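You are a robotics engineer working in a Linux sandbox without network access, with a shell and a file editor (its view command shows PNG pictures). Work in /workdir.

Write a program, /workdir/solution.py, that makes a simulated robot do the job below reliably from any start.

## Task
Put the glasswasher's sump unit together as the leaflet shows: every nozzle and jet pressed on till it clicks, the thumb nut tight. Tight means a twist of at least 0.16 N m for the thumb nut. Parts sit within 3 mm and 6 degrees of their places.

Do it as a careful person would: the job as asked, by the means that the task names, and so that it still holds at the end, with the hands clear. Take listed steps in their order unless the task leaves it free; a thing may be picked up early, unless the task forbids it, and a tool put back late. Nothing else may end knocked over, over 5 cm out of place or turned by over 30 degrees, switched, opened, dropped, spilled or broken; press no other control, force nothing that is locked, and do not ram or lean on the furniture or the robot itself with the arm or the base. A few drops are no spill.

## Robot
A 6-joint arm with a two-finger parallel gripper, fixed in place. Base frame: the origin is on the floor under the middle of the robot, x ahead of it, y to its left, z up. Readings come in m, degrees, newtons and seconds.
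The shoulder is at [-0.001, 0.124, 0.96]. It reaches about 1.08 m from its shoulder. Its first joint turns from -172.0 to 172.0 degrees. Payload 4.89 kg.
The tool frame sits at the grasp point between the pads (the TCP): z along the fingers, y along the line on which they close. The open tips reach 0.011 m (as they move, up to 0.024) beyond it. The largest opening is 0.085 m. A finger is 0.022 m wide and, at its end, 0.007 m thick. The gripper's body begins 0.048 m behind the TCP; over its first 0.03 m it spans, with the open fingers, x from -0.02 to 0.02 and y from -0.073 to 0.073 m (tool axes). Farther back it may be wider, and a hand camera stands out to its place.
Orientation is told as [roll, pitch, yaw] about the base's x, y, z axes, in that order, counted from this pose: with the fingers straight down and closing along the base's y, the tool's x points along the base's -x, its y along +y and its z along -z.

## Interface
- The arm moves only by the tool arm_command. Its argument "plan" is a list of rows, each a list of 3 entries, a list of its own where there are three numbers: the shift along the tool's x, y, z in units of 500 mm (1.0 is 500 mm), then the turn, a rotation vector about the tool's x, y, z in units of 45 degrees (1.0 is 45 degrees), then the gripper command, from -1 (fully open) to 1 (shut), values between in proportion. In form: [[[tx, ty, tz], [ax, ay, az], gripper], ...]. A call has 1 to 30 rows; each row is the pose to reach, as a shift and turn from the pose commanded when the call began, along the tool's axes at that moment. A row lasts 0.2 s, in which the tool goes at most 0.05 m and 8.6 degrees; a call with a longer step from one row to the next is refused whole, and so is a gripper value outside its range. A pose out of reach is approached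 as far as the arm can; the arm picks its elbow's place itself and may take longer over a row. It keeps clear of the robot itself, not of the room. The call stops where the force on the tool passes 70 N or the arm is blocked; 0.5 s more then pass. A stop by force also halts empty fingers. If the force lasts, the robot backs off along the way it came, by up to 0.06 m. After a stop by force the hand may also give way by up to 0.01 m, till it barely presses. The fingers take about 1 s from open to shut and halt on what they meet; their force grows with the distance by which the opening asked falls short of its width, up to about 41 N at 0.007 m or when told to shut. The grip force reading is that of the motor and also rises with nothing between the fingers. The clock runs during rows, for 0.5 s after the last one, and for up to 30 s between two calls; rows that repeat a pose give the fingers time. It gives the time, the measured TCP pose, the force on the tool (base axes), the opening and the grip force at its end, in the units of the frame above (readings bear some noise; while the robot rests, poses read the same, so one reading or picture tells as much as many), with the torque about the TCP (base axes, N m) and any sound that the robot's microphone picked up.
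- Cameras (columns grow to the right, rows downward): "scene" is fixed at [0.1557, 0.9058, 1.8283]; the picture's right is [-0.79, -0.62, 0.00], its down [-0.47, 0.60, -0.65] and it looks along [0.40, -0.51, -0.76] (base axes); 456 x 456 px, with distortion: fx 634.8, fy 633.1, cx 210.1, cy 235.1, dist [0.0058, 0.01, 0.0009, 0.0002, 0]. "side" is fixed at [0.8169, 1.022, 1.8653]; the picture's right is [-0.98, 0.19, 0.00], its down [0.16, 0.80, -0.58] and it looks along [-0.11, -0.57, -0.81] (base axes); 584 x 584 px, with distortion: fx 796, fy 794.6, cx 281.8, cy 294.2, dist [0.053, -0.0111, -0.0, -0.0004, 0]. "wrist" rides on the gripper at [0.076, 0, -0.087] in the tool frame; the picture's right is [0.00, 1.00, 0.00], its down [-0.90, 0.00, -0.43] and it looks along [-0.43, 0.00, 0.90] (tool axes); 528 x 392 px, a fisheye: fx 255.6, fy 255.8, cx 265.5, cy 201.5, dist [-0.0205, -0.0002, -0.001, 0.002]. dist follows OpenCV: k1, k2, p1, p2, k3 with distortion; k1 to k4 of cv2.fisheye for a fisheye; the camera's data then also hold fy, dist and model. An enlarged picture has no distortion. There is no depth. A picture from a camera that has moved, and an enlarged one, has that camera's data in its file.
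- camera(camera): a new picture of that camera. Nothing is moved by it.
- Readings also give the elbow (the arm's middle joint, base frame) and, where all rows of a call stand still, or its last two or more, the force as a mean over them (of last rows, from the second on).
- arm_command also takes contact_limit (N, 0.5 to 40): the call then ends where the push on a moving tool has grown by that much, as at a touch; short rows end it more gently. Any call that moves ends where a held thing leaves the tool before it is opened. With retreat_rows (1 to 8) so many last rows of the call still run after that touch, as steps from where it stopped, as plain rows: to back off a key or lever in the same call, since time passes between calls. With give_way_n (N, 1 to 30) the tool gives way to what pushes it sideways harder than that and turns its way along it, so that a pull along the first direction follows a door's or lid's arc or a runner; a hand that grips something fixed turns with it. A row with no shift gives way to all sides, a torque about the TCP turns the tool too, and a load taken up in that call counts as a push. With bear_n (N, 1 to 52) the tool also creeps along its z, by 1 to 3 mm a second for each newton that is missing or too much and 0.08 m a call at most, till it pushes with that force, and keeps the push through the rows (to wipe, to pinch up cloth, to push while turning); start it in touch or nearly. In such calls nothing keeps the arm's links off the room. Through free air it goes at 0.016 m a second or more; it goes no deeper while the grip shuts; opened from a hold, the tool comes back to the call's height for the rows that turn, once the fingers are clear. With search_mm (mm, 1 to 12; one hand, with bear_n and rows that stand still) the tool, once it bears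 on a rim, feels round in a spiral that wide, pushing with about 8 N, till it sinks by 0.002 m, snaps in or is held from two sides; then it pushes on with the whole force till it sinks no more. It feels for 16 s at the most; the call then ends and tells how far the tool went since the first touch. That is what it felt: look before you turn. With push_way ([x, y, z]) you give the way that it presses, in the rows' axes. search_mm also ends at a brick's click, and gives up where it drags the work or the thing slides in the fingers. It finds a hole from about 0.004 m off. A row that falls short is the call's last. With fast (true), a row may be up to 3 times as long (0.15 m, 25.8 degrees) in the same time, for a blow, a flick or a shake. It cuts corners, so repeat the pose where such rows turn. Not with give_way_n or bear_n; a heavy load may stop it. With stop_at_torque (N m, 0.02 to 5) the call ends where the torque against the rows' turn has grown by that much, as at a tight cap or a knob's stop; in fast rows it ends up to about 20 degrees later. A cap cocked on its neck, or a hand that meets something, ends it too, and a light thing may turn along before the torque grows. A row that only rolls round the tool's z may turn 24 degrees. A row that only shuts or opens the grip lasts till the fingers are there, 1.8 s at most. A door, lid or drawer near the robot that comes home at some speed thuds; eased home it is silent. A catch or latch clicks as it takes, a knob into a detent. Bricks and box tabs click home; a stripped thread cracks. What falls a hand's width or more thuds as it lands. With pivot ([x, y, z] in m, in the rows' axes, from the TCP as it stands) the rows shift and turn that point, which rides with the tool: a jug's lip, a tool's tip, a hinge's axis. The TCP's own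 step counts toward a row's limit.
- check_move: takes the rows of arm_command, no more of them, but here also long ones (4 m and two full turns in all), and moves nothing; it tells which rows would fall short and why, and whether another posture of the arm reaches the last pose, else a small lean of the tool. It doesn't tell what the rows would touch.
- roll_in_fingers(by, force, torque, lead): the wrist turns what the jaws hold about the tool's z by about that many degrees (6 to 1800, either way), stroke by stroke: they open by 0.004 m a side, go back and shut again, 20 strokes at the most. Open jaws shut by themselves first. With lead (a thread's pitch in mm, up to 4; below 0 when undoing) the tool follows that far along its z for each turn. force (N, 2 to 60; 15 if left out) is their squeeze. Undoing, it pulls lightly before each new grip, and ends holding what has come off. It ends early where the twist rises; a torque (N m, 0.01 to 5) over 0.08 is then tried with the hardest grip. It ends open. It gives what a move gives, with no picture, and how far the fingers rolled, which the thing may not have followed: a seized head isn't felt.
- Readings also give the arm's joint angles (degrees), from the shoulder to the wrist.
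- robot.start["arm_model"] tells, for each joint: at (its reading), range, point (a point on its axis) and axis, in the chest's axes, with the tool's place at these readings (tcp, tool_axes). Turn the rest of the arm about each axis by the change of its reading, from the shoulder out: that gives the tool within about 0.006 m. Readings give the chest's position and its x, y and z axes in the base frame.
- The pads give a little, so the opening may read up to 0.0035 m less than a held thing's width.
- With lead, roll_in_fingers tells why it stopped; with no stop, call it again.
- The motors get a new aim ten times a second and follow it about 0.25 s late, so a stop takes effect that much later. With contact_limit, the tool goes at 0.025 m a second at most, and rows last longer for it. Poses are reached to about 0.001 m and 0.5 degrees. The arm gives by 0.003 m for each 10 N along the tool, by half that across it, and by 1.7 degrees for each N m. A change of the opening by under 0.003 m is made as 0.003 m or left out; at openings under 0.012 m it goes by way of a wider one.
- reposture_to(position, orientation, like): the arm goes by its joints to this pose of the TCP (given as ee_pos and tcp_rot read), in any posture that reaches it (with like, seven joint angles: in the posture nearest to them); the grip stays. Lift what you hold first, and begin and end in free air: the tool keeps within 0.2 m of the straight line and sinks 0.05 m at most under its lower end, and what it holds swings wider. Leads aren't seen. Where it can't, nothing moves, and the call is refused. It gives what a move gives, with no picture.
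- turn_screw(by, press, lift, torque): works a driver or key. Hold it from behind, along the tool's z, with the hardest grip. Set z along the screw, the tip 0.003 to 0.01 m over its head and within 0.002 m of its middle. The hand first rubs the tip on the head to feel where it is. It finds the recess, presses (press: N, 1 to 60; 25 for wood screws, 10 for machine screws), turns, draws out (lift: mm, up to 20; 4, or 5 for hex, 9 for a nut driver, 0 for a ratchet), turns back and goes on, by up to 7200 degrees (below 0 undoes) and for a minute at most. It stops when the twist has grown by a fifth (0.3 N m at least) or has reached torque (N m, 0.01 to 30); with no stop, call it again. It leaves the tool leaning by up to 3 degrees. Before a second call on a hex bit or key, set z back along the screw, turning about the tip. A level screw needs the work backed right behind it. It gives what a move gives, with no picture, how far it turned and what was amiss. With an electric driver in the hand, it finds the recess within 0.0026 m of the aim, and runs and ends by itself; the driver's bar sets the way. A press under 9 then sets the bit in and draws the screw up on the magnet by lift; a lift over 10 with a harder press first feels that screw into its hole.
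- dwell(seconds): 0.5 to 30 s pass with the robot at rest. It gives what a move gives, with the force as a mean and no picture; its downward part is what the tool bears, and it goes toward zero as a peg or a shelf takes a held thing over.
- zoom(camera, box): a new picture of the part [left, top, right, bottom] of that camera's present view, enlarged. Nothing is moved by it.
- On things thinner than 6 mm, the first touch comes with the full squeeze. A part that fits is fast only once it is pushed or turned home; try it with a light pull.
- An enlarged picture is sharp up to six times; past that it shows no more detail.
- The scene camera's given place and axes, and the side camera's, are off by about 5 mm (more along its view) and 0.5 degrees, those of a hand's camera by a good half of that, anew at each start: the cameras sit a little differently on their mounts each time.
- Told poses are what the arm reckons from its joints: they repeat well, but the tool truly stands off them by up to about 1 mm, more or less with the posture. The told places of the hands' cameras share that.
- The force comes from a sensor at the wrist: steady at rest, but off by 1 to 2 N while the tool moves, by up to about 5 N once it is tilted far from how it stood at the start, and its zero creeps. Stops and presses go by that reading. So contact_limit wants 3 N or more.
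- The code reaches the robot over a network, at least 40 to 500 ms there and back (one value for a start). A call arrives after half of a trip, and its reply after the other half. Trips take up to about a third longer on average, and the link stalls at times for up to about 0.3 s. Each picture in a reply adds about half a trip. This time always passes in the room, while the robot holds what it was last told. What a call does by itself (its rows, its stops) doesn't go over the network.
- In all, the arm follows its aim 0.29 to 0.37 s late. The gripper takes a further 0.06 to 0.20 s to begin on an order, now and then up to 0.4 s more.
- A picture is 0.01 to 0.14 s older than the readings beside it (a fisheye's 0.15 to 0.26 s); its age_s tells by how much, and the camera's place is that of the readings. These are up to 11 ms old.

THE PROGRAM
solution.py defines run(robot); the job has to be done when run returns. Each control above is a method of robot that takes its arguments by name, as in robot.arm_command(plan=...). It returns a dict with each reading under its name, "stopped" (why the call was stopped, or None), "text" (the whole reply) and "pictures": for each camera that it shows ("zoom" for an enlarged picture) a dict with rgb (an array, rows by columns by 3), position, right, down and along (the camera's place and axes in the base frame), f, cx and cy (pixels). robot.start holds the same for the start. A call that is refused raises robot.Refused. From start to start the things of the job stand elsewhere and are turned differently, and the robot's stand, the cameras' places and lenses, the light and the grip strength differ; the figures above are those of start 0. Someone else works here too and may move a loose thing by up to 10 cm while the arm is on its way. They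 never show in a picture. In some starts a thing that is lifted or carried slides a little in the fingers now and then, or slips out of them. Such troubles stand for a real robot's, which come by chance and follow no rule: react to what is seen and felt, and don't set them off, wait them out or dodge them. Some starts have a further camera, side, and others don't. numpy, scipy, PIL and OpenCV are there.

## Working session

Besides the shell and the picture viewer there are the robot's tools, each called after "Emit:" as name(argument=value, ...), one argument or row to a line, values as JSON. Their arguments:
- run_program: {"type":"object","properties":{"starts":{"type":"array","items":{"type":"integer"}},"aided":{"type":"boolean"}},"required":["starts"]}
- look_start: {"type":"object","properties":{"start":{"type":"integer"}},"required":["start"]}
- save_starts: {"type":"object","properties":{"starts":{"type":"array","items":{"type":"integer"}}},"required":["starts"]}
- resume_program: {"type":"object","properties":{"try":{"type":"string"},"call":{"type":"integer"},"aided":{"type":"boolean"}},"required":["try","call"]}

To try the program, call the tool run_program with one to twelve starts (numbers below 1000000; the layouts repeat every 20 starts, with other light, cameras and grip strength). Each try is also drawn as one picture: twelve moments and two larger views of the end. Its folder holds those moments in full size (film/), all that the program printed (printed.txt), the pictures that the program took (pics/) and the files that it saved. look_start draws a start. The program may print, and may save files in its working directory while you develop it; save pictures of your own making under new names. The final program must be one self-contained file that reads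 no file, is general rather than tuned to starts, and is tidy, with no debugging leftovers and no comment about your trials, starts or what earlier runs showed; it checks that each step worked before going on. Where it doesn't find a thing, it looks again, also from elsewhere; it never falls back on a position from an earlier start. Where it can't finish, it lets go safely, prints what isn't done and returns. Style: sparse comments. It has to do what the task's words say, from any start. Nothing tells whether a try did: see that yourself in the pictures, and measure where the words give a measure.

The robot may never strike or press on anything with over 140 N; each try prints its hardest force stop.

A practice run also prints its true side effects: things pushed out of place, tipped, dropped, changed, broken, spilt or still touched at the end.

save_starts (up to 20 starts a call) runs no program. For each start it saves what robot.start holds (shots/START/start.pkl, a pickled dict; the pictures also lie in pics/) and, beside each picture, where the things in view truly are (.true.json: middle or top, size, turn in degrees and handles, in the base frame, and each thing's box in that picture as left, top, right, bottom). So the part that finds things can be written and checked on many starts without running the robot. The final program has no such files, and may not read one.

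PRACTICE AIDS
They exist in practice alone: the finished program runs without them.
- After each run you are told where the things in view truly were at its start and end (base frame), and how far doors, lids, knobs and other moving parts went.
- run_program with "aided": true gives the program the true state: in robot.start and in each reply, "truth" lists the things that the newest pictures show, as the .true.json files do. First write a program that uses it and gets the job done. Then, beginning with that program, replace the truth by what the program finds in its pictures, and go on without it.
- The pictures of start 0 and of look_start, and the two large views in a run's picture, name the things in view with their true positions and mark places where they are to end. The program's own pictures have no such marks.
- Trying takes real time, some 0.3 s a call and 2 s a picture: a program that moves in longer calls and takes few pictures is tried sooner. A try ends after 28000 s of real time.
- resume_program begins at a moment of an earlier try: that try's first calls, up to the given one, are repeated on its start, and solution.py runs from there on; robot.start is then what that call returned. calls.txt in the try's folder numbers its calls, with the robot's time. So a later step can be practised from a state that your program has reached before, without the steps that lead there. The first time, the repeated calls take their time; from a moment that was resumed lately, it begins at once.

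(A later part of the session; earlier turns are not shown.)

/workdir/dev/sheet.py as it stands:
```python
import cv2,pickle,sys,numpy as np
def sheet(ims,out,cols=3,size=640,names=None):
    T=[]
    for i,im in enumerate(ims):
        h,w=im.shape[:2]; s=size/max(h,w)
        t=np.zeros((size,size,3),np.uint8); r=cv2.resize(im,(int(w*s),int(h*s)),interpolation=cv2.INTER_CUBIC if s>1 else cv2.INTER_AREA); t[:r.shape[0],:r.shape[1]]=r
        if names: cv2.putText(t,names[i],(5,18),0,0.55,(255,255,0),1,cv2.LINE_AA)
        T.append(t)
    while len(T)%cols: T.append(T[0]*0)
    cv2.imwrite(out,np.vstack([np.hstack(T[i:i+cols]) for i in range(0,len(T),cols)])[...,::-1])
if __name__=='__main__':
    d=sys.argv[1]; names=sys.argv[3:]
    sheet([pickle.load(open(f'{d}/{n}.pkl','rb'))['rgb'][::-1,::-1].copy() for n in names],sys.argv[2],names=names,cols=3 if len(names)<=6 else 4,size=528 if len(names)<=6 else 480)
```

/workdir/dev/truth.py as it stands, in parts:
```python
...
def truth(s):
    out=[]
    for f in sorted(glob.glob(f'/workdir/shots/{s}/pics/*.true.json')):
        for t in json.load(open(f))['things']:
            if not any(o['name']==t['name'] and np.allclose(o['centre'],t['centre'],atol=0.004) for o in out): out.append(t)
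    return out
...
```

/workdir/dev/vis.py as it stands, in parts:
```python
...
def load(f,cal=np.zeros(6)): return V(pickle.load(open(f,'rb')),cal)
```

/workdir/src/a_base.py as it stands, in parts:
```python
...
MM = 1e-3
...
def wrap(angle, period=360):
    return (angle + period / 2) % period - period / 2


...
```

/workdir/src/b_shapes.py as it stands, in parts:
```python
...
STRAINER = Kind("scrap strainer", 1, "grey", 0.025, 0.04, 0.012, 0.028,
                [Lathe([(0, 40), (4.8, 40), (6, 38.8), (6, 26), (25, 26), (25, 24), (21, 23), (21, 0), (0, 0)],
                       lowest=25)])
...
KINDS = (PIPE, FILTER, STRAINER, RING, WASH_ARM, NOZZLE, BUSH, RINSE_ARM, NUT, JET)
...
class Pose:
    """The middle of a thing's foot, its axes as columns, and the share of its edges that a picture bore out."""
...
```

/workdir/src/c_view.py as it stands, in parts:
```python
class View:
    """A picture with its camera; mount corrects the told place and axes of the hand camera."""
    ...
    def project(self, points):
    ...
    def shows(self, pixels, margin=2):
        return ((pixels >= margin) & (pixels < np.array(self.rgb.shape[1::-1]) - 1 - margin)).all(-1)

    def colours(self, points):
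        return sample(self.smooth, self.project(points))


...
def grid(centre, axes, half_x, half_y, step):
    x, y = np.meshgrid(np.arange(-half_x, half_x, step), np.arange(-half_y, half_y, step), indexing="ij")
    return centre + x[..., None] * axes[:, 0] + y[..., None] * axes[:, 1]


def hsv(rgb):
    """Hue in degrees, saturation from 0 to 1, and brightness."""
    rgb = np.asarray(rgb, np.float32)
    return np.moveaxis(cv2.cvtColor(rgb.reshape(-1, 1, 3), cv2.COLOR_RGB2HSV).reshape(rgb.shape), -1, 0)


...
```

```bash
cd /workdir && cat src/d_fit.py src/e_room.py
```

```text
def outline(view, shape, pose, margin=2):
    """The shape's visible edges: their points in the room, their pixels and their normals in the picture."""
    parts = [lathe.edges((view.eye - pose.at) @ pose.axes) for lathe in shape]
    points = pose.point(np.vstack([p for p, _ in parts]))
    pixels = view.project(points)
    along = unit(view.project(points + 1e-5 * np.vstack([t for _, t in parts]) @ pose.axes.T) - pixels)
    shown = view.shows(pixels, margin)
    return points[shown], pixels[shown], np.c_[along[:, 1], -along[:, 0]][shown]


def edge_field(image):
    """The direction of the edge at each pixel, as a doubled angle, weighted from 0 to 1 by its contrast."""
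    image = np.log(image + 15)
    gx, gy = (cv2.Sobel(image, cv2.CV_32F, *order) / 8 for order in ((1, 0), (0, 1)))
    field = np.dstack([(gx * gx - gy * gy).sum(2), 2 * (gx * gy).sum(2)])
    size = np.sqrt(np.linalg.norm(field, axis=2, keepdims=True)) + 1e-6
    return field / (size * (size + 0.04))


def slide(view, shape, pose, search):
    """The pose at the same height, within search, whose outline best matches the picture."""
    points, pixels, normals = outline(view, shape, pose)
    if len(points) < 20:
        return pose
    middle = points.mean(0)
    span = int(np.clip(search * view.focal[0] / ((middle - view.eye) @ view.axes[2]), 2, 160))
    field = edge_field(view.smooth)
    field = cv2.GaussianBlur(field, (0, 0), 0.8) - 0.7 * cv2.GaussianBlur(field, (0, 0), 5)
    field = np.pad(field, ((span, span + 1), (span, span + 1), (0, 0)))
    score = np.zeros((2 * span + 1, 2 * span + 1), np.float32)
    for (u, v), (nx, ny) in zip(np.round(pixels).astype(int), normals):
        score += field[v:v + 2 * span + 1, u:u + 2 * span + 1] @ np.float32([nx * nx - ny * ny, 2 * nx * ny])
    shift = np.array(np.unravel_index(score.argmax(), score.shape))[::-1] - span
    return Pose(pose.at + view.at_height(view.ray(view.project(middle) + shift), middle[2]) - middle, pose.axes)


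def nearest_edges(view, pixels, normals, reach):
    """How far along each normal the picture has an edge, and how clear it is, from 0 to 1."""
    steps = np.arange(-reach - 1, reach + 1.1, 0.5)
    line = pixels[:, None] + steps[:, None] * normals[:, None]
    sideways = (normals[:, ::-1] * [1, -1])[:, None]
    profile = np.mean([sample(view.smooth, line + s * sideways) for s in (-1.5, 0, 1.5)], 0)
    slope = np.linalg.norm(profile[:, 2:] - profile[:, :-2], axis=2)
    before, here, after, steps = slope[:, :-2], slope[:, 1:-1], slope[:, 2:], steps[2:-2]
    peaks = here * (here >= before) * (here > after)
    best = np.arange(len(pixels)), np.argmax(np.sqrt(peaks) * np.exp(-0.5 * (steps / reach) ** 2), 1)
    fine = (before - after)[best] / np.minimum((before - 2 * here + after)[best], -1e-6)
    return steps[best[1]] + 0.25 * np.clip(fine, -1, 1), np.clip((peaks[best] - 1.5) / 3, 0, 1)


def fit(view, shape, pose, search=0.006, rise=0.0, sway=0.0, spin=0.0):
    """Refines a pose on a picture's edges; rise (m), sway and spin (degrees) say how unsure the rest of it is."""
    if search:
        pose = slide(view, shape, pose, search)
    doubt = np.maximum([0.01, 0.01, rise, *np.radians([sway, sway, spin])], 1e-7)
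    moved = np.zeros(6)
    for reach in (5, 4, 3, 2, 2, 2):
        points, pixels, normals = outline(view, shape, pose, reach + 2)
        if len(points) < 20:
            return Pose(pose.at, pose.axes)
        offsets, clear = nearest_edges(view, pixels, normals, reach)
        pivot = pose.point(UP * ((points.mean(0) - pose.at) @ pose.axes[:, 2]))
        nudges = [*np.eye(3), *(np.cross(axis, points - pivot) for axis in np.eye(3))]
        slopes = np.stack([((view.project(points + 1e-6 * n) - pixels) * normals).sum(1) for n in nudges], 1) * 1e6
        step = np.zeros(6)
        for _ in range(5):
            weights = 0.2 * clear / (1 + ((offsets - slopes @ step) / (0.3 * reach)) ** 2) ** 2
            step = np.linalg.solve(slopes.T * weights @ slopes + np.diag(doubt ** -2),
                                   slopes.T * weights @ offsets - moved / doubt ** 2)
        moved += step
        quality = np.mean(clear * (np.abs(offsets - slopes @ step) < 1.2))
        pose = Pose(pivot + step[:3] + turn(step[3:]) @ (pose.at - pivot), turn(step[3:]) @ pose.axes, quality)
    return pose


def dark_discs(view):
    """The middle and the radius, in pixels, of each dark round patch."""
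    grey = view.smooth.max(2)
    dark = (grey < 0.38 * cv2.morphologyEx(grey, cv2.MORPH_CLOSE, np.ones((121, 121)))).astype(np.uint8)
    dark = cv2.morphologyEx(dark, cv2.MORPH_OPEN, cv2.getStructuringElement(cv2.MORPH_ELLIPSE, (11, 11)))
    for contour in cv2.findContours(dark, cv2.RETR_EXTERNAL, cv2.CHAIN_APPROX_NONE)[0]:
        middle, radius = cv2.minEnclosingCircle(contour)
        if cv2.contourArea(contour) > 0.65 * np.pi * radius ** 2:
            yield np.array(middle), radius


def find_plate(view):
    """The plate, from the two drain holes whose distance gives its height."""
    best = None
    discs = list(dark_discs(view))
    for large, large_radius in discs:
        for small, small_radius in discs:
            if 1.3 < large_radius / small_radius < 2.4 and 6 < apart(large, small) / large_radius < 11:
                a, b = (view.at_height(view.ray(pixel), view.eye[2] - 1) - view.eye for pixel in (large, small))
                axes = level(heading(a - b) - 90)
                hole = view.eye + a * apart(FILTER_SEAT, PIPE_SEAT) / apart(a, b)
                pose = fit(view, PLATE, Pose(hole - axes @ FILTER_SEAT - UP * SOCKET_FLOOR, axes), 0, 0.01, 0, 2)
                if pose.quality > (best.quality if best else 0.4):
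                    best = pose
    return best


def solve_mount(views, plate):
    """The hand camera's error of place and axes, the plate, and the misfit, from views of the spindle."""
    mount, tip = np.zeros(6), plate.point(UP * SHAFT_END)
    for search in (0.01, 0.002):
        sights = []
        for view in views:
            view.remount(mount)
            seen = fit(view, SPINDLE, Pose(tip - UP * SHAFT_END, plate.axes), search, rise=search / 5)
            if seen.quality > 0.35:
                sights.append((view, view.project(seen.point(UP * SHAFT_END))))
        if len(sights) < len(views) - 2:
            return mount, plate, np.inf

        def misfit(x):
            errors = [x[:3] / 0.003, x[3:6] / 0.006]
            for view, pixel in sights:
                view.remount(x[:6])
                errors.append(np.cross(unit(view.ray(pixel)), x[6:] - view.eye) / (0.15 * MM))
            return np.concatenate(errors)

        result = least_squares(misfit, np.r_[mount, tip], loss="soft_l1", f_scale=2, x_scale=MM)
        mount, tip = result.x[:6], result.x[6:]
    return mount, Pose(tip - UP * SHAFT_END, plate.axes), 0.15 * MM * np.sqrt(np.mean(result.fun[6:] ** 2))


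def find_workplace(views):
    """Roughly where the middle between the two green trays is; x points away from the robot."""
    masks = [cv2.morphologyEx(is_green(v.smooth).astype(np.float32), cv2.MORPH_OPEN, np.ones((3, 3))) for v in views]
    best, places, green = 0, None, None
    for z in np.arange(0.5, 0.95, 0.005):
        points = grid(np.array([0.55, 0, z]), np.eye(3), 0.65, 1.1, 0.01)
        pixels = [view.project(points) for view in views]
        votes = sum((sample(m, p) > 0.5) & v.shows(p) for v, m, p in zip(views, masks, pixels))
        agreement = (votes > 1).sum() / ((votes > 0).sum() + 100)
        if agreement > best:
            best, places, green = agreement, points, votes > 0
    if best < 0.15:
        return None
    labels, count = ndimage.label(ndimage.binary_closing(green))
    trays = sorted((places[labels == k + 1] for k in range(count)), key=len)[-2:]
    if len(trays) < 2 or len(trays[0]) < 200:
        return None
    a, b = (tray.mean(0) for tray in trays)
    middle = (a + b) / 2
    return Pose(middle, level(heading(middle) + wrap(heading(a - b) + 90 - heading(middle), 180)))
```

```bash
cd /workdir && cat src/f_arm.py dev/x_survey.py dev/lib.py dev/truth.py
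```

```text
WIDEST = 0.085
PALM = 0.048
STIFFNESS = 10 / 0.003


def tip_reach(opening):
    """How far the fingertips stand beyond the TCP; they swing on links."""
    return np.sqrt(0.0571 ** 2 - (opening / 2 - 0.0053) ** 2) - 0.0326


def hand_points(opening):
    """Points on the hull of fingers, gripper and camera, in tool axes."""
    tip, y = tip_reach(opening), opening / 2
    half = [(x, y + out, tip - back) for x in (-0.011, 0, 0.011)
            for out, back in ((0, 0), (0.007, 0), (0.013, 0.006), (0.014, 0.02), (0.016, 0.035))]
    half += [(x, out, z) for x in (-0.018, 0.018) for out, z in (
        (y + 0.032, tip - 0.044), ((y + 0.105) / 2, -0.05), (0.073, -0.08), (0.02, -PALM))]
    half += [(x, 0.016, z) for x in (-0.054, 0.07, 0.099) for z in (-0.083, -0.118)]
    half += [(0.04 * np.cos(a), 0.04 * np.sin(a), z) for a in np.linspace(0, np.pi, 5) for z in (-0.1, -0.18)]
    return np.vstack([half, np.multiply(half, [1, -1, 1])])


class Arm:
    """Moves the hand to poses in the base frame and takes pictures with its camera."""

    def __init__(self, robot):
        self.robot = robot
        self.reading = robot.start
        self.aim = self.pose()
        self.opening = WIDEST
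        self.mount = np.zeros(6)
        self.lens = View(robot.start["pictures"]["wrist"])
        self.lens.eye = (self.lens.eye - self.aim.at) @ self.aim.axes
        self.lens.axes = self.lens.axes @ self.aim.axes
        model = robot.start["arm_model"]
        points, across = np.array([*model["point"], model["tcp"]]), np.array(model["axis"][1])
        self.base = points[0] + robot.start["chest position"]
        self.offset, self.wrist_offset = (points[6] - points[0]) @ across, (points[5] - points[4]) @ across
        self.upper_arm, self.forearm = (np.linalg.norm(np.cross(points[i + 1] - points[i], across)) for i in (2, 3))
        self.wrist_length, self.hand_length = (np.linalg.norm(points[i + 1] - points[i]) for i in (5, 6))

    def pose(self):
        rotation = Rotation.from_euler("xyz", self.reading["tcp_rot"], degrees=True)
        return Pose(np.array(self.reading["ee_pos"]), rotation.as_matrix() @ hand_axes(0))

    def force(self):
        return np.array(self.reading["contact_force"])

    def width(self):
        return self.reading["gripper_width"]

    def twist(self, pose):
        """The hand's yaw, counted from the direction in which the arm reaches out."""
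        out = pose.at - self.base
        swing = heading(out) - np.degrees(np.arcsin(min(self.offset / np.hypot(*out[:2]), 1)))
        return wrap(heading(pose.axes[:, 1]) - 90 - swing)

    def joints(self, pose):
        """The middles of the wrist's three housings, or None where the pose is out of reach."""
        wrist = pose.point([0, 0, -self.hand_length])
        out = wrist - self.base
        if np.hypot(*out[:2]) < 2 * self.offset or abs(self.twist(pose)) > 160:
            return None
        across = level(heading(out) - np.degrees(np.arcsin(self.offset / np.hypot(*out[:2]))))[:, 1]
        second = wrist - self.wrist_length * unit(np.cross(pose.axes[:, 2], across))
        stretch = np.linalg.norm(np.cross(second - self.base, across)) / (self.upper_arm + self.forearm)
        if not 0.2 < stretch < 0.988:
            return None
        return np.array([wrist, second + 0.02 * across, second - (self.wrist_offset + 0.04) * across])

    def command(self, poses, **limits):
        """Runs through the poses, one to a row; tells whether it got to the last."""
        grip = float(np.clip(1 - 2 * self.opening / WIDEST, -1, 1))
        for first in range(0, len(poses), 30):
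            rows = poses[first:first + 30]
            plan = [[((p.at - self.aim.at) @ self.aim.axes / 0.5).tolist(),
                     (Rotation.from_matrix(self.aim.axes.T @ p.axes).as_rotvec(degrees=True) / 45).tolist(), grip]
                    for p in rows]
            self.reading = self.robot.arm_command(plan=plan, **limits)
            self.aim, now = rows[-1], self.pose()
            give = 0.003 + np.linalg.norm(self.force()) / STIFFNESS
            if self.reading["stopped"] or np.linalg.norm(now.at - self.aim.at) > give:
                self.aim = now
                return False
        return True

    def rows(self, stops, step):
        poses = [self.aim]
        for stop in stops:
            start = poses[-1]
            rotation = Rotation.from_matrix(stop.axes @ start.axes.T).as_rotvec()
            count = int(max(np.linalg.norm(stop.at - start.at) / step, np.degrees(np.linalg.norm(rotation)) / 8)) + 1
            poses += [Pose(start.at + (stop.at - start.at) * k / count, turn(rotation * k / count) @ start.axes)
                      for k in range(1, count + 1)]
        return poses[1:]

    def move(self, *stops, step=0.04, rest=1, **limits):
        arrived = self.command(self.rows(stops, step) + [stops[-1]] * rest, **limits)
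        if arrived and np.linalg.norm(self.force()) < 3:
            # The robot never tells its commanded pose, so the estimate is drawn towards the free hand's pose.
            now = self.pose()
            lag = Rotation.from_matrix(now.axes @ self.aim.axes.T).as_rotvec()
            self.aim = Pose(self.aim.at + 0.4 * (now.at - self.aim.at), turn(0.4 * lag) @ self.aim.axes)
        return arrived

    def shift(self, by, **options):
        return self.move(Pose(self.aim.at + by, self.aim.axes), **options)

    def jaws(self, opening):
        self.opening = float(np.clip(opening, 0, WIDEST))
        self.command([self.aim])

    def wait(self, seconds=0.5):
        self.reading = self.robot.dwell(seconds=seconds)

    def picture(self):
        return View(self.robot.camera(camera="wrist")["pictures"]["wrist"], self.mount)

    def look(self, point, radius):
        """An enlarged picture of the ball with that radius around the point."""
        now = self.pose()
        point = (point - now.at) @ now.axes
        size = np.array(self.lens.rgb.shape[1::-1])
        angle = np.arctan(radius / np.linalg.norm(point - self.lens.eye))
        half = int(np.clip(self.lens.focal[0] * angle, size[0] / 12, size[1] / 2))
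        middle = np.clip(self.lens.project(point), half, size - half).astype(int)
        box = [*(middle - half).tolist(), *(middle + half).tolist()]
        return View(self.robot.zoom(camera="wrist", box=box)["pictures"]["zoom"], self.mount)

    def with_eye_at(self, eye, axes):
        return Pose(eye - axes @ self.lens.eye, axes)


def run(robot):
    import pickle
    arm=Arm(robot)
    place=find_workplace([View(robot.start['pictures'][k]) for k in ('scene','wrist')])
    yaw=heading(place.axes[:,0])
    def vantage(eye):
        for pull in np.arange(0,0.3,0.01):
            p=arm.with_eye_at(eye+unit(arm.base-eye)*pull,hand_axes(yaw))
            if arm.joints(p) is not None: return p
    top=Pose(arm.aim.at+UP*max(0,place.at[2]+0.28-arm.aim.at[2]),arm.aim.axes)
    ok=[arm.move(top,vantage(place.point([-0.08,0,0.42])))]
    plate=find_plate(arm.look(place.at,0.18)); q=plate.quality
    tip=plate.point(UP*SPINDLE_TOP); views=[]
    for dy,lean,ahead,h in [(90,0,0.03,0.17),(90,0,0,0.035),(90,0,0.076,0.035),(0,0,0.076,0.035),(0,-22,0.02,0.04),(0,20,0.02,0.04),(0,0,0,0.035),(-90,0,0,0.035),(-90,0,0.076,0.035),(-90,0,0.03,0.17)]:
        axes=hand_axes(yaw+dy,lean); p=Pose(tip-axes@[ahead,0,h],axes)
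        if arm.joints(p) is None: ok.append(None); continue
        ok.append(arm.move(p)); views.append(arm.look(tip-UP*0.012,0.02))
    arm.mount,plate,err=solve_mount(views,plate)
    place.at[2]=plate.at[2]; tiles=[]
    for y in (-0.28,0,0.28):
        ok.append(arm.move(vantage(place.point([-0.07,y,0.44]))))
        for x in (-0.07,0.17):
            tiles.append(arm.look(place.point([x,y*1.25,0]),0.21).picture)
    print((arm.mount*1000).round(1),plate.at.round(4),round(err*1000,2),round(q,2),all(ok) or ok)
    pickle.dump(dict(mount=arm.mount,plate=(plate.at,plate.axes),place=(place.at,place.axes),tiles=tiles,cal=[v.picture for v in views]),open('survey.pkl','wb'))
import sys,pickle,glob,json,os; sys.path.insert(0,'/workdir/dev')
exec(''.join(open(f).read() for f in sorted(glob.glob('/workdir/src/*.py'))))
from truth import truth
from sheet import sheet
np.set_printoptions(suppress=True,linewidth=200,precision=4)
def pic(f):
    f=f.rsplit('.',1)[0]; d=json.load(open(f+'.json')); d={k:(np.array(v) if isinstance(v,list) else v) for k,v in d.items()}
    d['rgb']=cv2.imread(f+'.png')[...,::-1].copy(); return d
def draw(view,items,scale=1):
    im=cv2.resize(view.rgb,None,fx=scale,fy=scale,interpolation=cv2.INTER_CUBIC)
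    for shape,pose in items:
        for p in outline(view,shape,pose)[1]: cv2.circle(im,tuple(np.round((p*scale+(scale-1)/2)*16).astype(int)),14,(255,0,255),-1,cv2.LINE_AA,4)
    return im
import json,glob,numpy as np
def truth(s):
    out=[]
    for f in sorted(glob.glob(f'/workdir/shots/{s}/pics/*.true.json')):
        for t in json.load(open(f))['things']:
            if not any(o['name']==t['name'] and np.allclose(o['centre'],t['centre'],atol=0.004) for o in out): out.append(t)
    return out
if __name__=='__main__':
    import collections
    D=collections.defaultdict(list)
    for s in range(20):
        for t in truth(s): D[t['name']].append((s,t))
    for n,L in D.items():
        print('==',n,len(L), set(tuple(t['size']) for s,t in L), set(k for s,t in L for k in t))
        if 'jet' in n or 'nozzle' in n:
            for s in range(20):
                print(s,[t['centre'] for q,t in L if q==s])
        else:
            print('; '.join(f"{s}:{t['centre']} {t['yaw']:.0f}" for s,t in L))
```

```bash
cd /workdir && cat dev/sheet.py && cat > dev/t.py <<'E'
from lib import *
for s in (0,28):
    d=pickle.load(open(f'runs/007_start{s}/survey.pkl','rb'))
    sheet([t['rgb'] for t in d['tiles']],f'dev/{"a" if s==0 else "b"}.png',3,528)
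for t in truth(0): print(t)
E
python3 dev/t.py
```

```text
import cv2,pickle,sys,numpy as np
def sheet(ims,out,cols=3,size=640,names=None):
    T=[]
    for i,im in enumerate(ims):
        h,w=im.shape[:2]; s=size/max(h,w)
        t=np.zeros((size,size,3),np.uint8); r=cv2.resize(im,(int(w*s),int(h*s)),interpolation=cv2.INTER_CUBIC if s>1 else cv2.INTER_AREA); t[:r.shape[0],:r.shape[1]]=r
        if names: cv2.putText(t,names[i],(5,18),0,0.55,(255,255,0),1,cv2.LINE_AA)
        T.append(t)
    while len(T)%cols: T.append(T[0]*0)
    cv2.imwrite(out,np.vstack([np.hstack(T[i:i+cols]) for i in range(0,len(T),cols)])[...,::-1])
if __name__=='__main__':
    d=sys.argv[1]; names=sys.argv[3:]
    sheet([pickle.load(open(f'{d}/{n}.pkl','rb'))['rgb'][::-1,::-1].copy() for n in names],sys.argv[2],names=names,cols=3 if len(names)<=6 else 4,size=528 if len(names)<=6 else 480)
{'name': 'sump plate', 'centre': [0.666, 0.241, 0.799], 'size': [0.28, 0.21, 0.158], 'yaw': -90.0, 'tilt': 0, 'foot_top_z': [0.72, 0.878], 'box': [137, 206, 276, 332]}
{'name': 'fine filter', 'centre': [0.775, 0.006, 0.744], 'size': [0.05, 0.05, 0.036], 'yaw': -90.0, 'tilt': 0, 'foot_top_z': [0.726, 0.762], 'box': [226, 167, 247, 192]}
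{'name': 'scrap strainer', 'centre': [0.824, 0.201, 0.74], 'size': [0.05, 0.05, 0.04], 'yaw': -10.0, 'tilt': 0, 'foot_top_z': [0.72, 0.76], 'box': [158, 209, 180, 230]}
{'name': 'overflow pipe', 'centre': [0.533, -0.24, 0.745], 'size': [0.032, 0.032, 0.05], 'yaw': -111.0, 'tilt': 0, 'foot_top_z': [0.72, 0.77], 'box': [366, 165, 381, 178]}
{'name': 'bearing ring', 'centre': [0.766, 0.461, 0.736], 'size': [0.032, 0.032, 0.005], 'yaw': -89.0, 'tilt': 0, 'foot_top_z': [0.734, 0.739], 'box': [101, 299, 117, 313]}
{'name': 'wash arm', 'centre': [0.679, 0.593, 0.739], 'size': [0.27, 0.041, 0.026], 'yaw': -179.0, 'tilt': 0, 'foot_top_z': [0.726, 0.752], 'box': [40, 334, 151, 423]}
{'name': 'spacer bush', 'centre': [0.507, 0.227, 0.728], 'size': [0.026, 0.026, 0.016], 'yaw': 177.0, 'tilt': 0, 'foot_top_z': [0.72, 0.736], 'box': [270, 292, 282, 306]}
{'name': 'rinse arm', 'centre': [0.68, 0.525, 0.737], 'size': [0.25, 0.031, 0.022], 'yaw': -179.0, 'tilt': 0, 'foot_top_z': [0.726, 0.748], 'box': [71, 316, 169, 391]}
{'name': 'bearing ring', 'centre': [0.691, 0.459, 0.736], 'size': [0.032, 0.032, 0.005], 'yaw': -89.0, 'tilt': 0, 'foot_top_z': [0.734, 0.739], 'box': [128, 319, 144, 332]}
{'name': 'wash nozzle', 'centre': [0.792, -0.225, 0.728], 'size': [0.02, 0.02, 0.016], 'yaw': -5.0, 'tilt': 0, 'foot_top_z': [0.72, 0.736], 'box': [279, 128, 287, 137]}
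{'name': 'wash nozzle', 'centre': [0.489, -0.072, 0.728], 'size': [0.02, 0.02, 0.016], 'yaw': 21.0, 'tilt': 0, 'foot_top_z': [0.72, 0.736], 'box': [350, 214, 358, 219]}
{'name': 'wash nozzle', 'centre': [0.497, 0.13, 0.728], 'size': [0.02, 0.02, 0.016], 'yaw': 137.0, 'tilt': 0, 'foot_top_z': [0.72, 0.736], 'box': [300, 267, 309, 278]}
{'name': 'wash nozzle', 'centre': [0.927, -0.076, 0.728], 'size': [0.02, 0.02, 0.016], 'yaw': 100.0, 'tilt': 0, 'foot_top_z': [0.72, 0.736], 'box': [204, 137, 212, 146]}
{'name': 'rinse jet', 'centre': [0.502, -0.004, 0.728], 'size': [0.015, 0.015, 0.016], 'yaw': 46.0, 'tilt': 0, 'foot_top_z': [0.72, 0.736], 'box': [331, 230, 338, 239]}
{'name': 'rinse jet', 'centre': [0.548, -0.029, 0.734], 'size': [0.015, 0.015, 0.016], 'yaw': 91.0, 'tilt': 0, 'foot_top_z': [0.726, 0.742]}
{'name': 'rinse jet', 'centre': [0.648, -0.225, 0.728], 'size': [0.015, 0.015, 0.016], 'yaw': 67.0, 'tilt': 0, 'foot_top_z': [0.72, 0.736]}
```

View /workdir/dev/a.png

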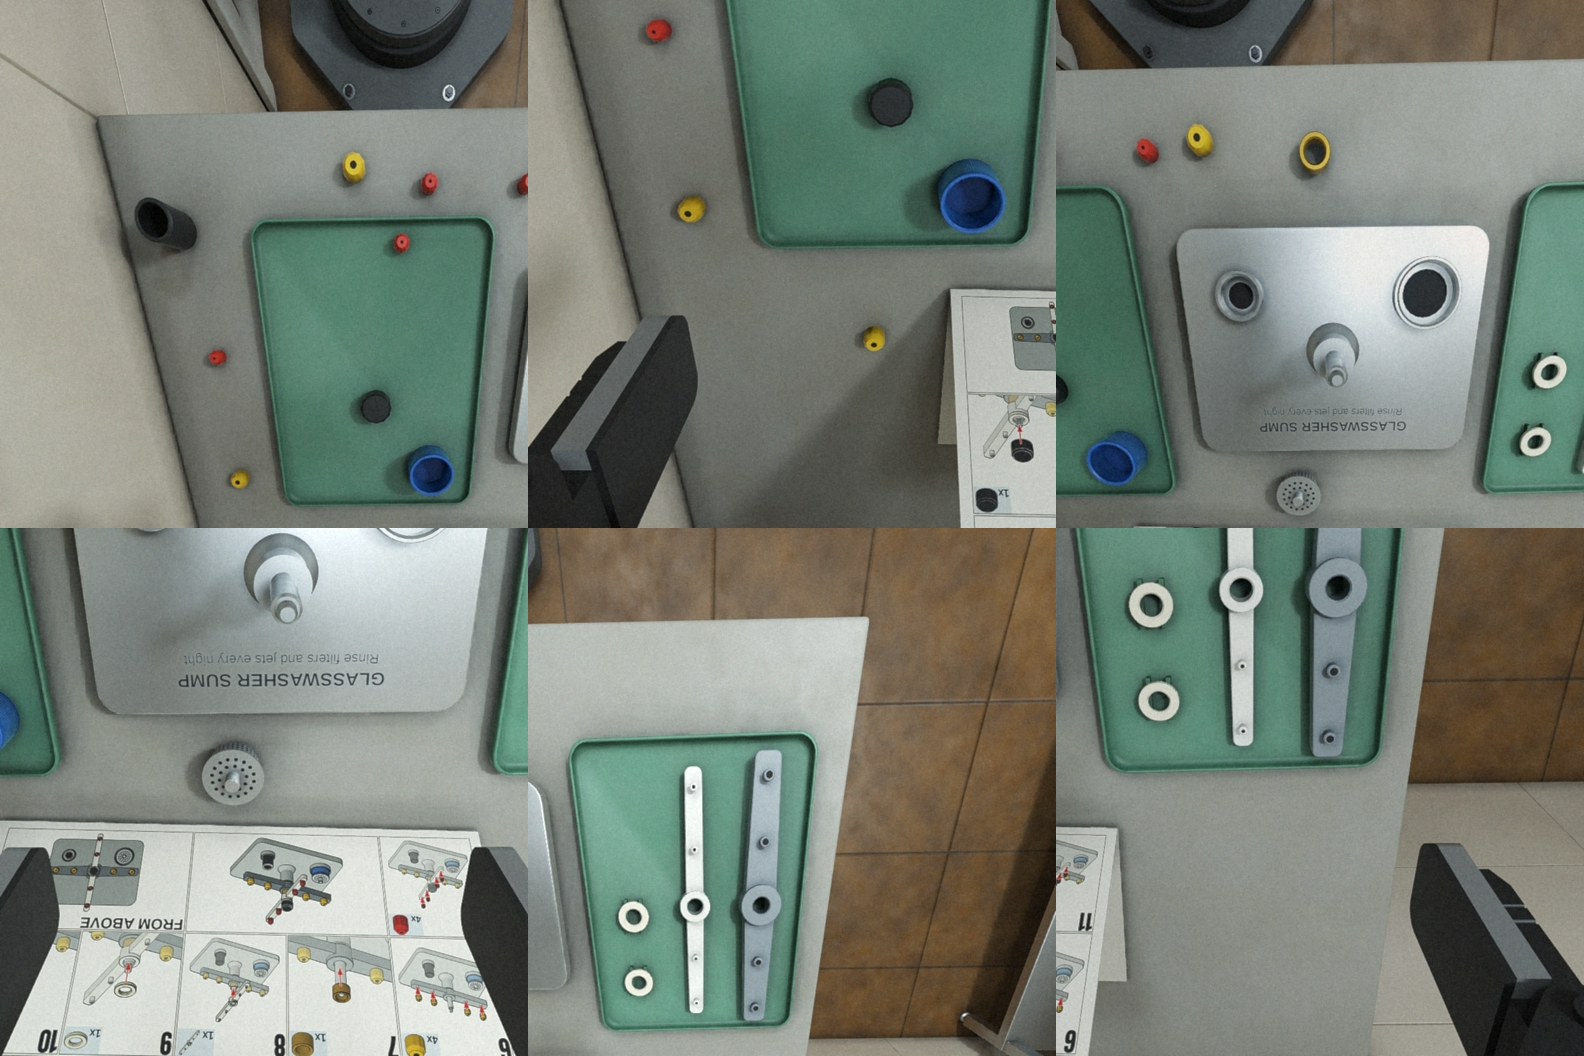

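View /workdir/start0/pics/000_side.png

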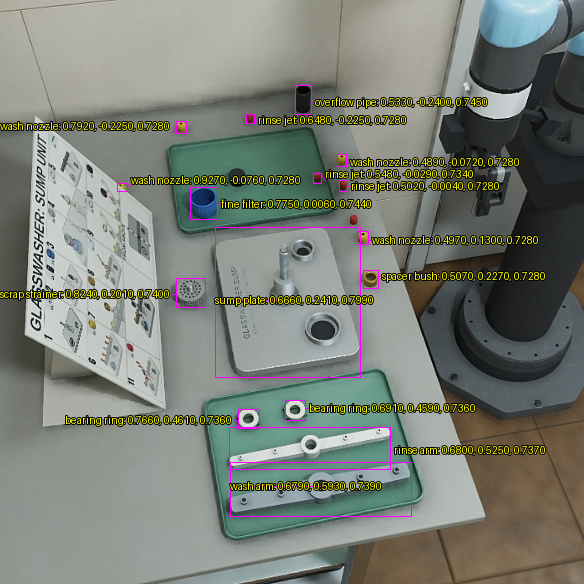

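```bash
cd /workdir && cat >> dev/lib.py <<'E'
SURVEYS=(0,21,22,23,25,27,28,33,34,35,37,39)
def survey(s):
    d=pickle.load(open(f'/workdir/runs/007_start{s}/survey.pkl','rb'))
    return [View(t,d['mount']) for t in d['tiles']],Pose(*d['place']),Pose(*d['plate'])
E
cat > dev/t.py <<'E'
from lib import *
import collections
face={'overflow pipe':(13.5,15),'fine filter':(22.5,24.5),'scrap strainer':(20,24),'bearing ring':(11,14.5),'wash arm':(11,19),'wash nozzle':(4.5,7),'spacer bush':(10.3,11.8),'rinse arm':(11,14),'rinse jet':(3,5)}
S=collections.defaultdict(list); ims=[]
for s in SURVEYS:
    tiles,place,plate=survey(s)
    for t in truth(s%20):
        if t['name'] not in face: continue
        c=np.array(t['centre']); k=[k for k in KINDS if k.name==t['name']][0]; c[2]=t['foot_top_z'][0]+(k.height if k is not STRAINER else 0.026)
        a=np.linspace(0,6.28,24); pts=np.vstack([c+np.c_[np.cos(a),np.sin(a),0*a]*r*MM for r in face[t['name']]])
        n=0
        for v in tiles:
            if v.shows(v.project(pts),8).all():
                col=np.median(v.colours(pts),0); h,sa,va=hsv(col[None])[:,0]; n+=1
                around=np.median(hsv(v.colours(c+np.c_[np.cos(a),np.sin(a),0*a]*0.04))[2])
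                S[t['name']].append((wrap(h) if 'jet' in t['name'] else h,sa,va,va/around))
        if not n: print('unseen',s,t['name'],(c-place.at)@place.axes)
    P=grid(place.at,place.axes,0.4,0.65,0.002); M=np.zeros(P.shape,np.uint8)
    for i in (3,1,5,0,4,2):
        v=tiles[i]; m=v.shows(v.project(P)); M[m]=v.colours(P)[m]
    ims.append(M[::-1,::-1])
for n,L in S.items(): print(n,len(L),np.percentile(L,[0,5,50,95,100],axis=0).T.round(2).tolist())
cv2.imwrite('dev/a.png',np.vstack([np.hstack(ims[i:i+3]) for i in range(0,12,3)])[...,::-1])
E
python3 dev/t.py
```

```text
fine filter 36 [[207.01, 209.95, 213.45, 215.98, 216.74], [0.55, 0.58, 0.64, 0.68, 0.69], [93.71, 112.71, 131.27, 162.49, 178.98], [1.08, 1.16, 1.37, 1.57, 1.66]]
scrap strainer 19 [[35.56, 43.28, 63.59, 167.33, 280.4], [0.01, 0.05, 0.09, 0.16, 0.18], [100.45, 100.69, 118.07, 150.67, 172.67], [1.09, 1.09, 1.22, 1.42, 1.71]]
overflow pipe 20 [[20.25, 32.8, 127.25, 279.71, 323.61], [0.02, 0.03, 0.08, 0.18, 0.2], [31.66, 35.89, 44.6, 53.36, 53.6], [0.37, 0.37, 0.43, 0.49, 0.51]]
bearing ring 71 [[31.7, 37.32, 61.11, 126.77, 139.68], [0.01, 0.05, 0.08, 0.11, 0.15], [182.77, 187.41, 211.77, 247.78, 250.61], [1.46, 1.48, 1.61, 1.74, 1.82]]
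wash arm 23 [[128.14, 134.93, 185.76, 210.57, 213.11], [0.02, 0.03, 0.08, 0.16, 0.17], [122.06, 123.67, 136.53, 172.39, 177.3], [1.19, 1.23, 1.26, 1.3, 1.32]]
spacer bush 19 [[38.9, 39.25, 43.28, 55.43, 69.61], [0.23, 0.23, 0.61, 0.7, 0.72], [120.85, 121.08, 166.53, 217.72, 223.75], [0.79, 0.92, 1.17, 1.46, 1.51]]
rinse arm 24 [[8.24, 14.21, 75.29, 168.59, 174.46], [0.02, 0.02, 0.04, 0.08, 0.1], [187.96, 189.63, 205.9, 247.86, 249.38], [1.58, 1.58, 1.75, 1.86, 1.91]]
wash nozzle 58 [[44.08, 44.88, 48.38, 51.84, 53.2], [0.52, 0.63, 0.75, 0.8, 0.81], [148.69, 158.53, 190.45, 233.1, 242.39], [1.25, 1.3, 1.46, 1.67, 1.74]]
rinse jet 47 [[1.65, 3.16, 5.19, 6.61, 8.78], [0.48, 0.57, 0.7, 0.75, 0.76], [105.2, 121.09, 162.66, 202.49, 206.35], [1.06, 1.12, 1.26, 1.4, 1.46]]
```

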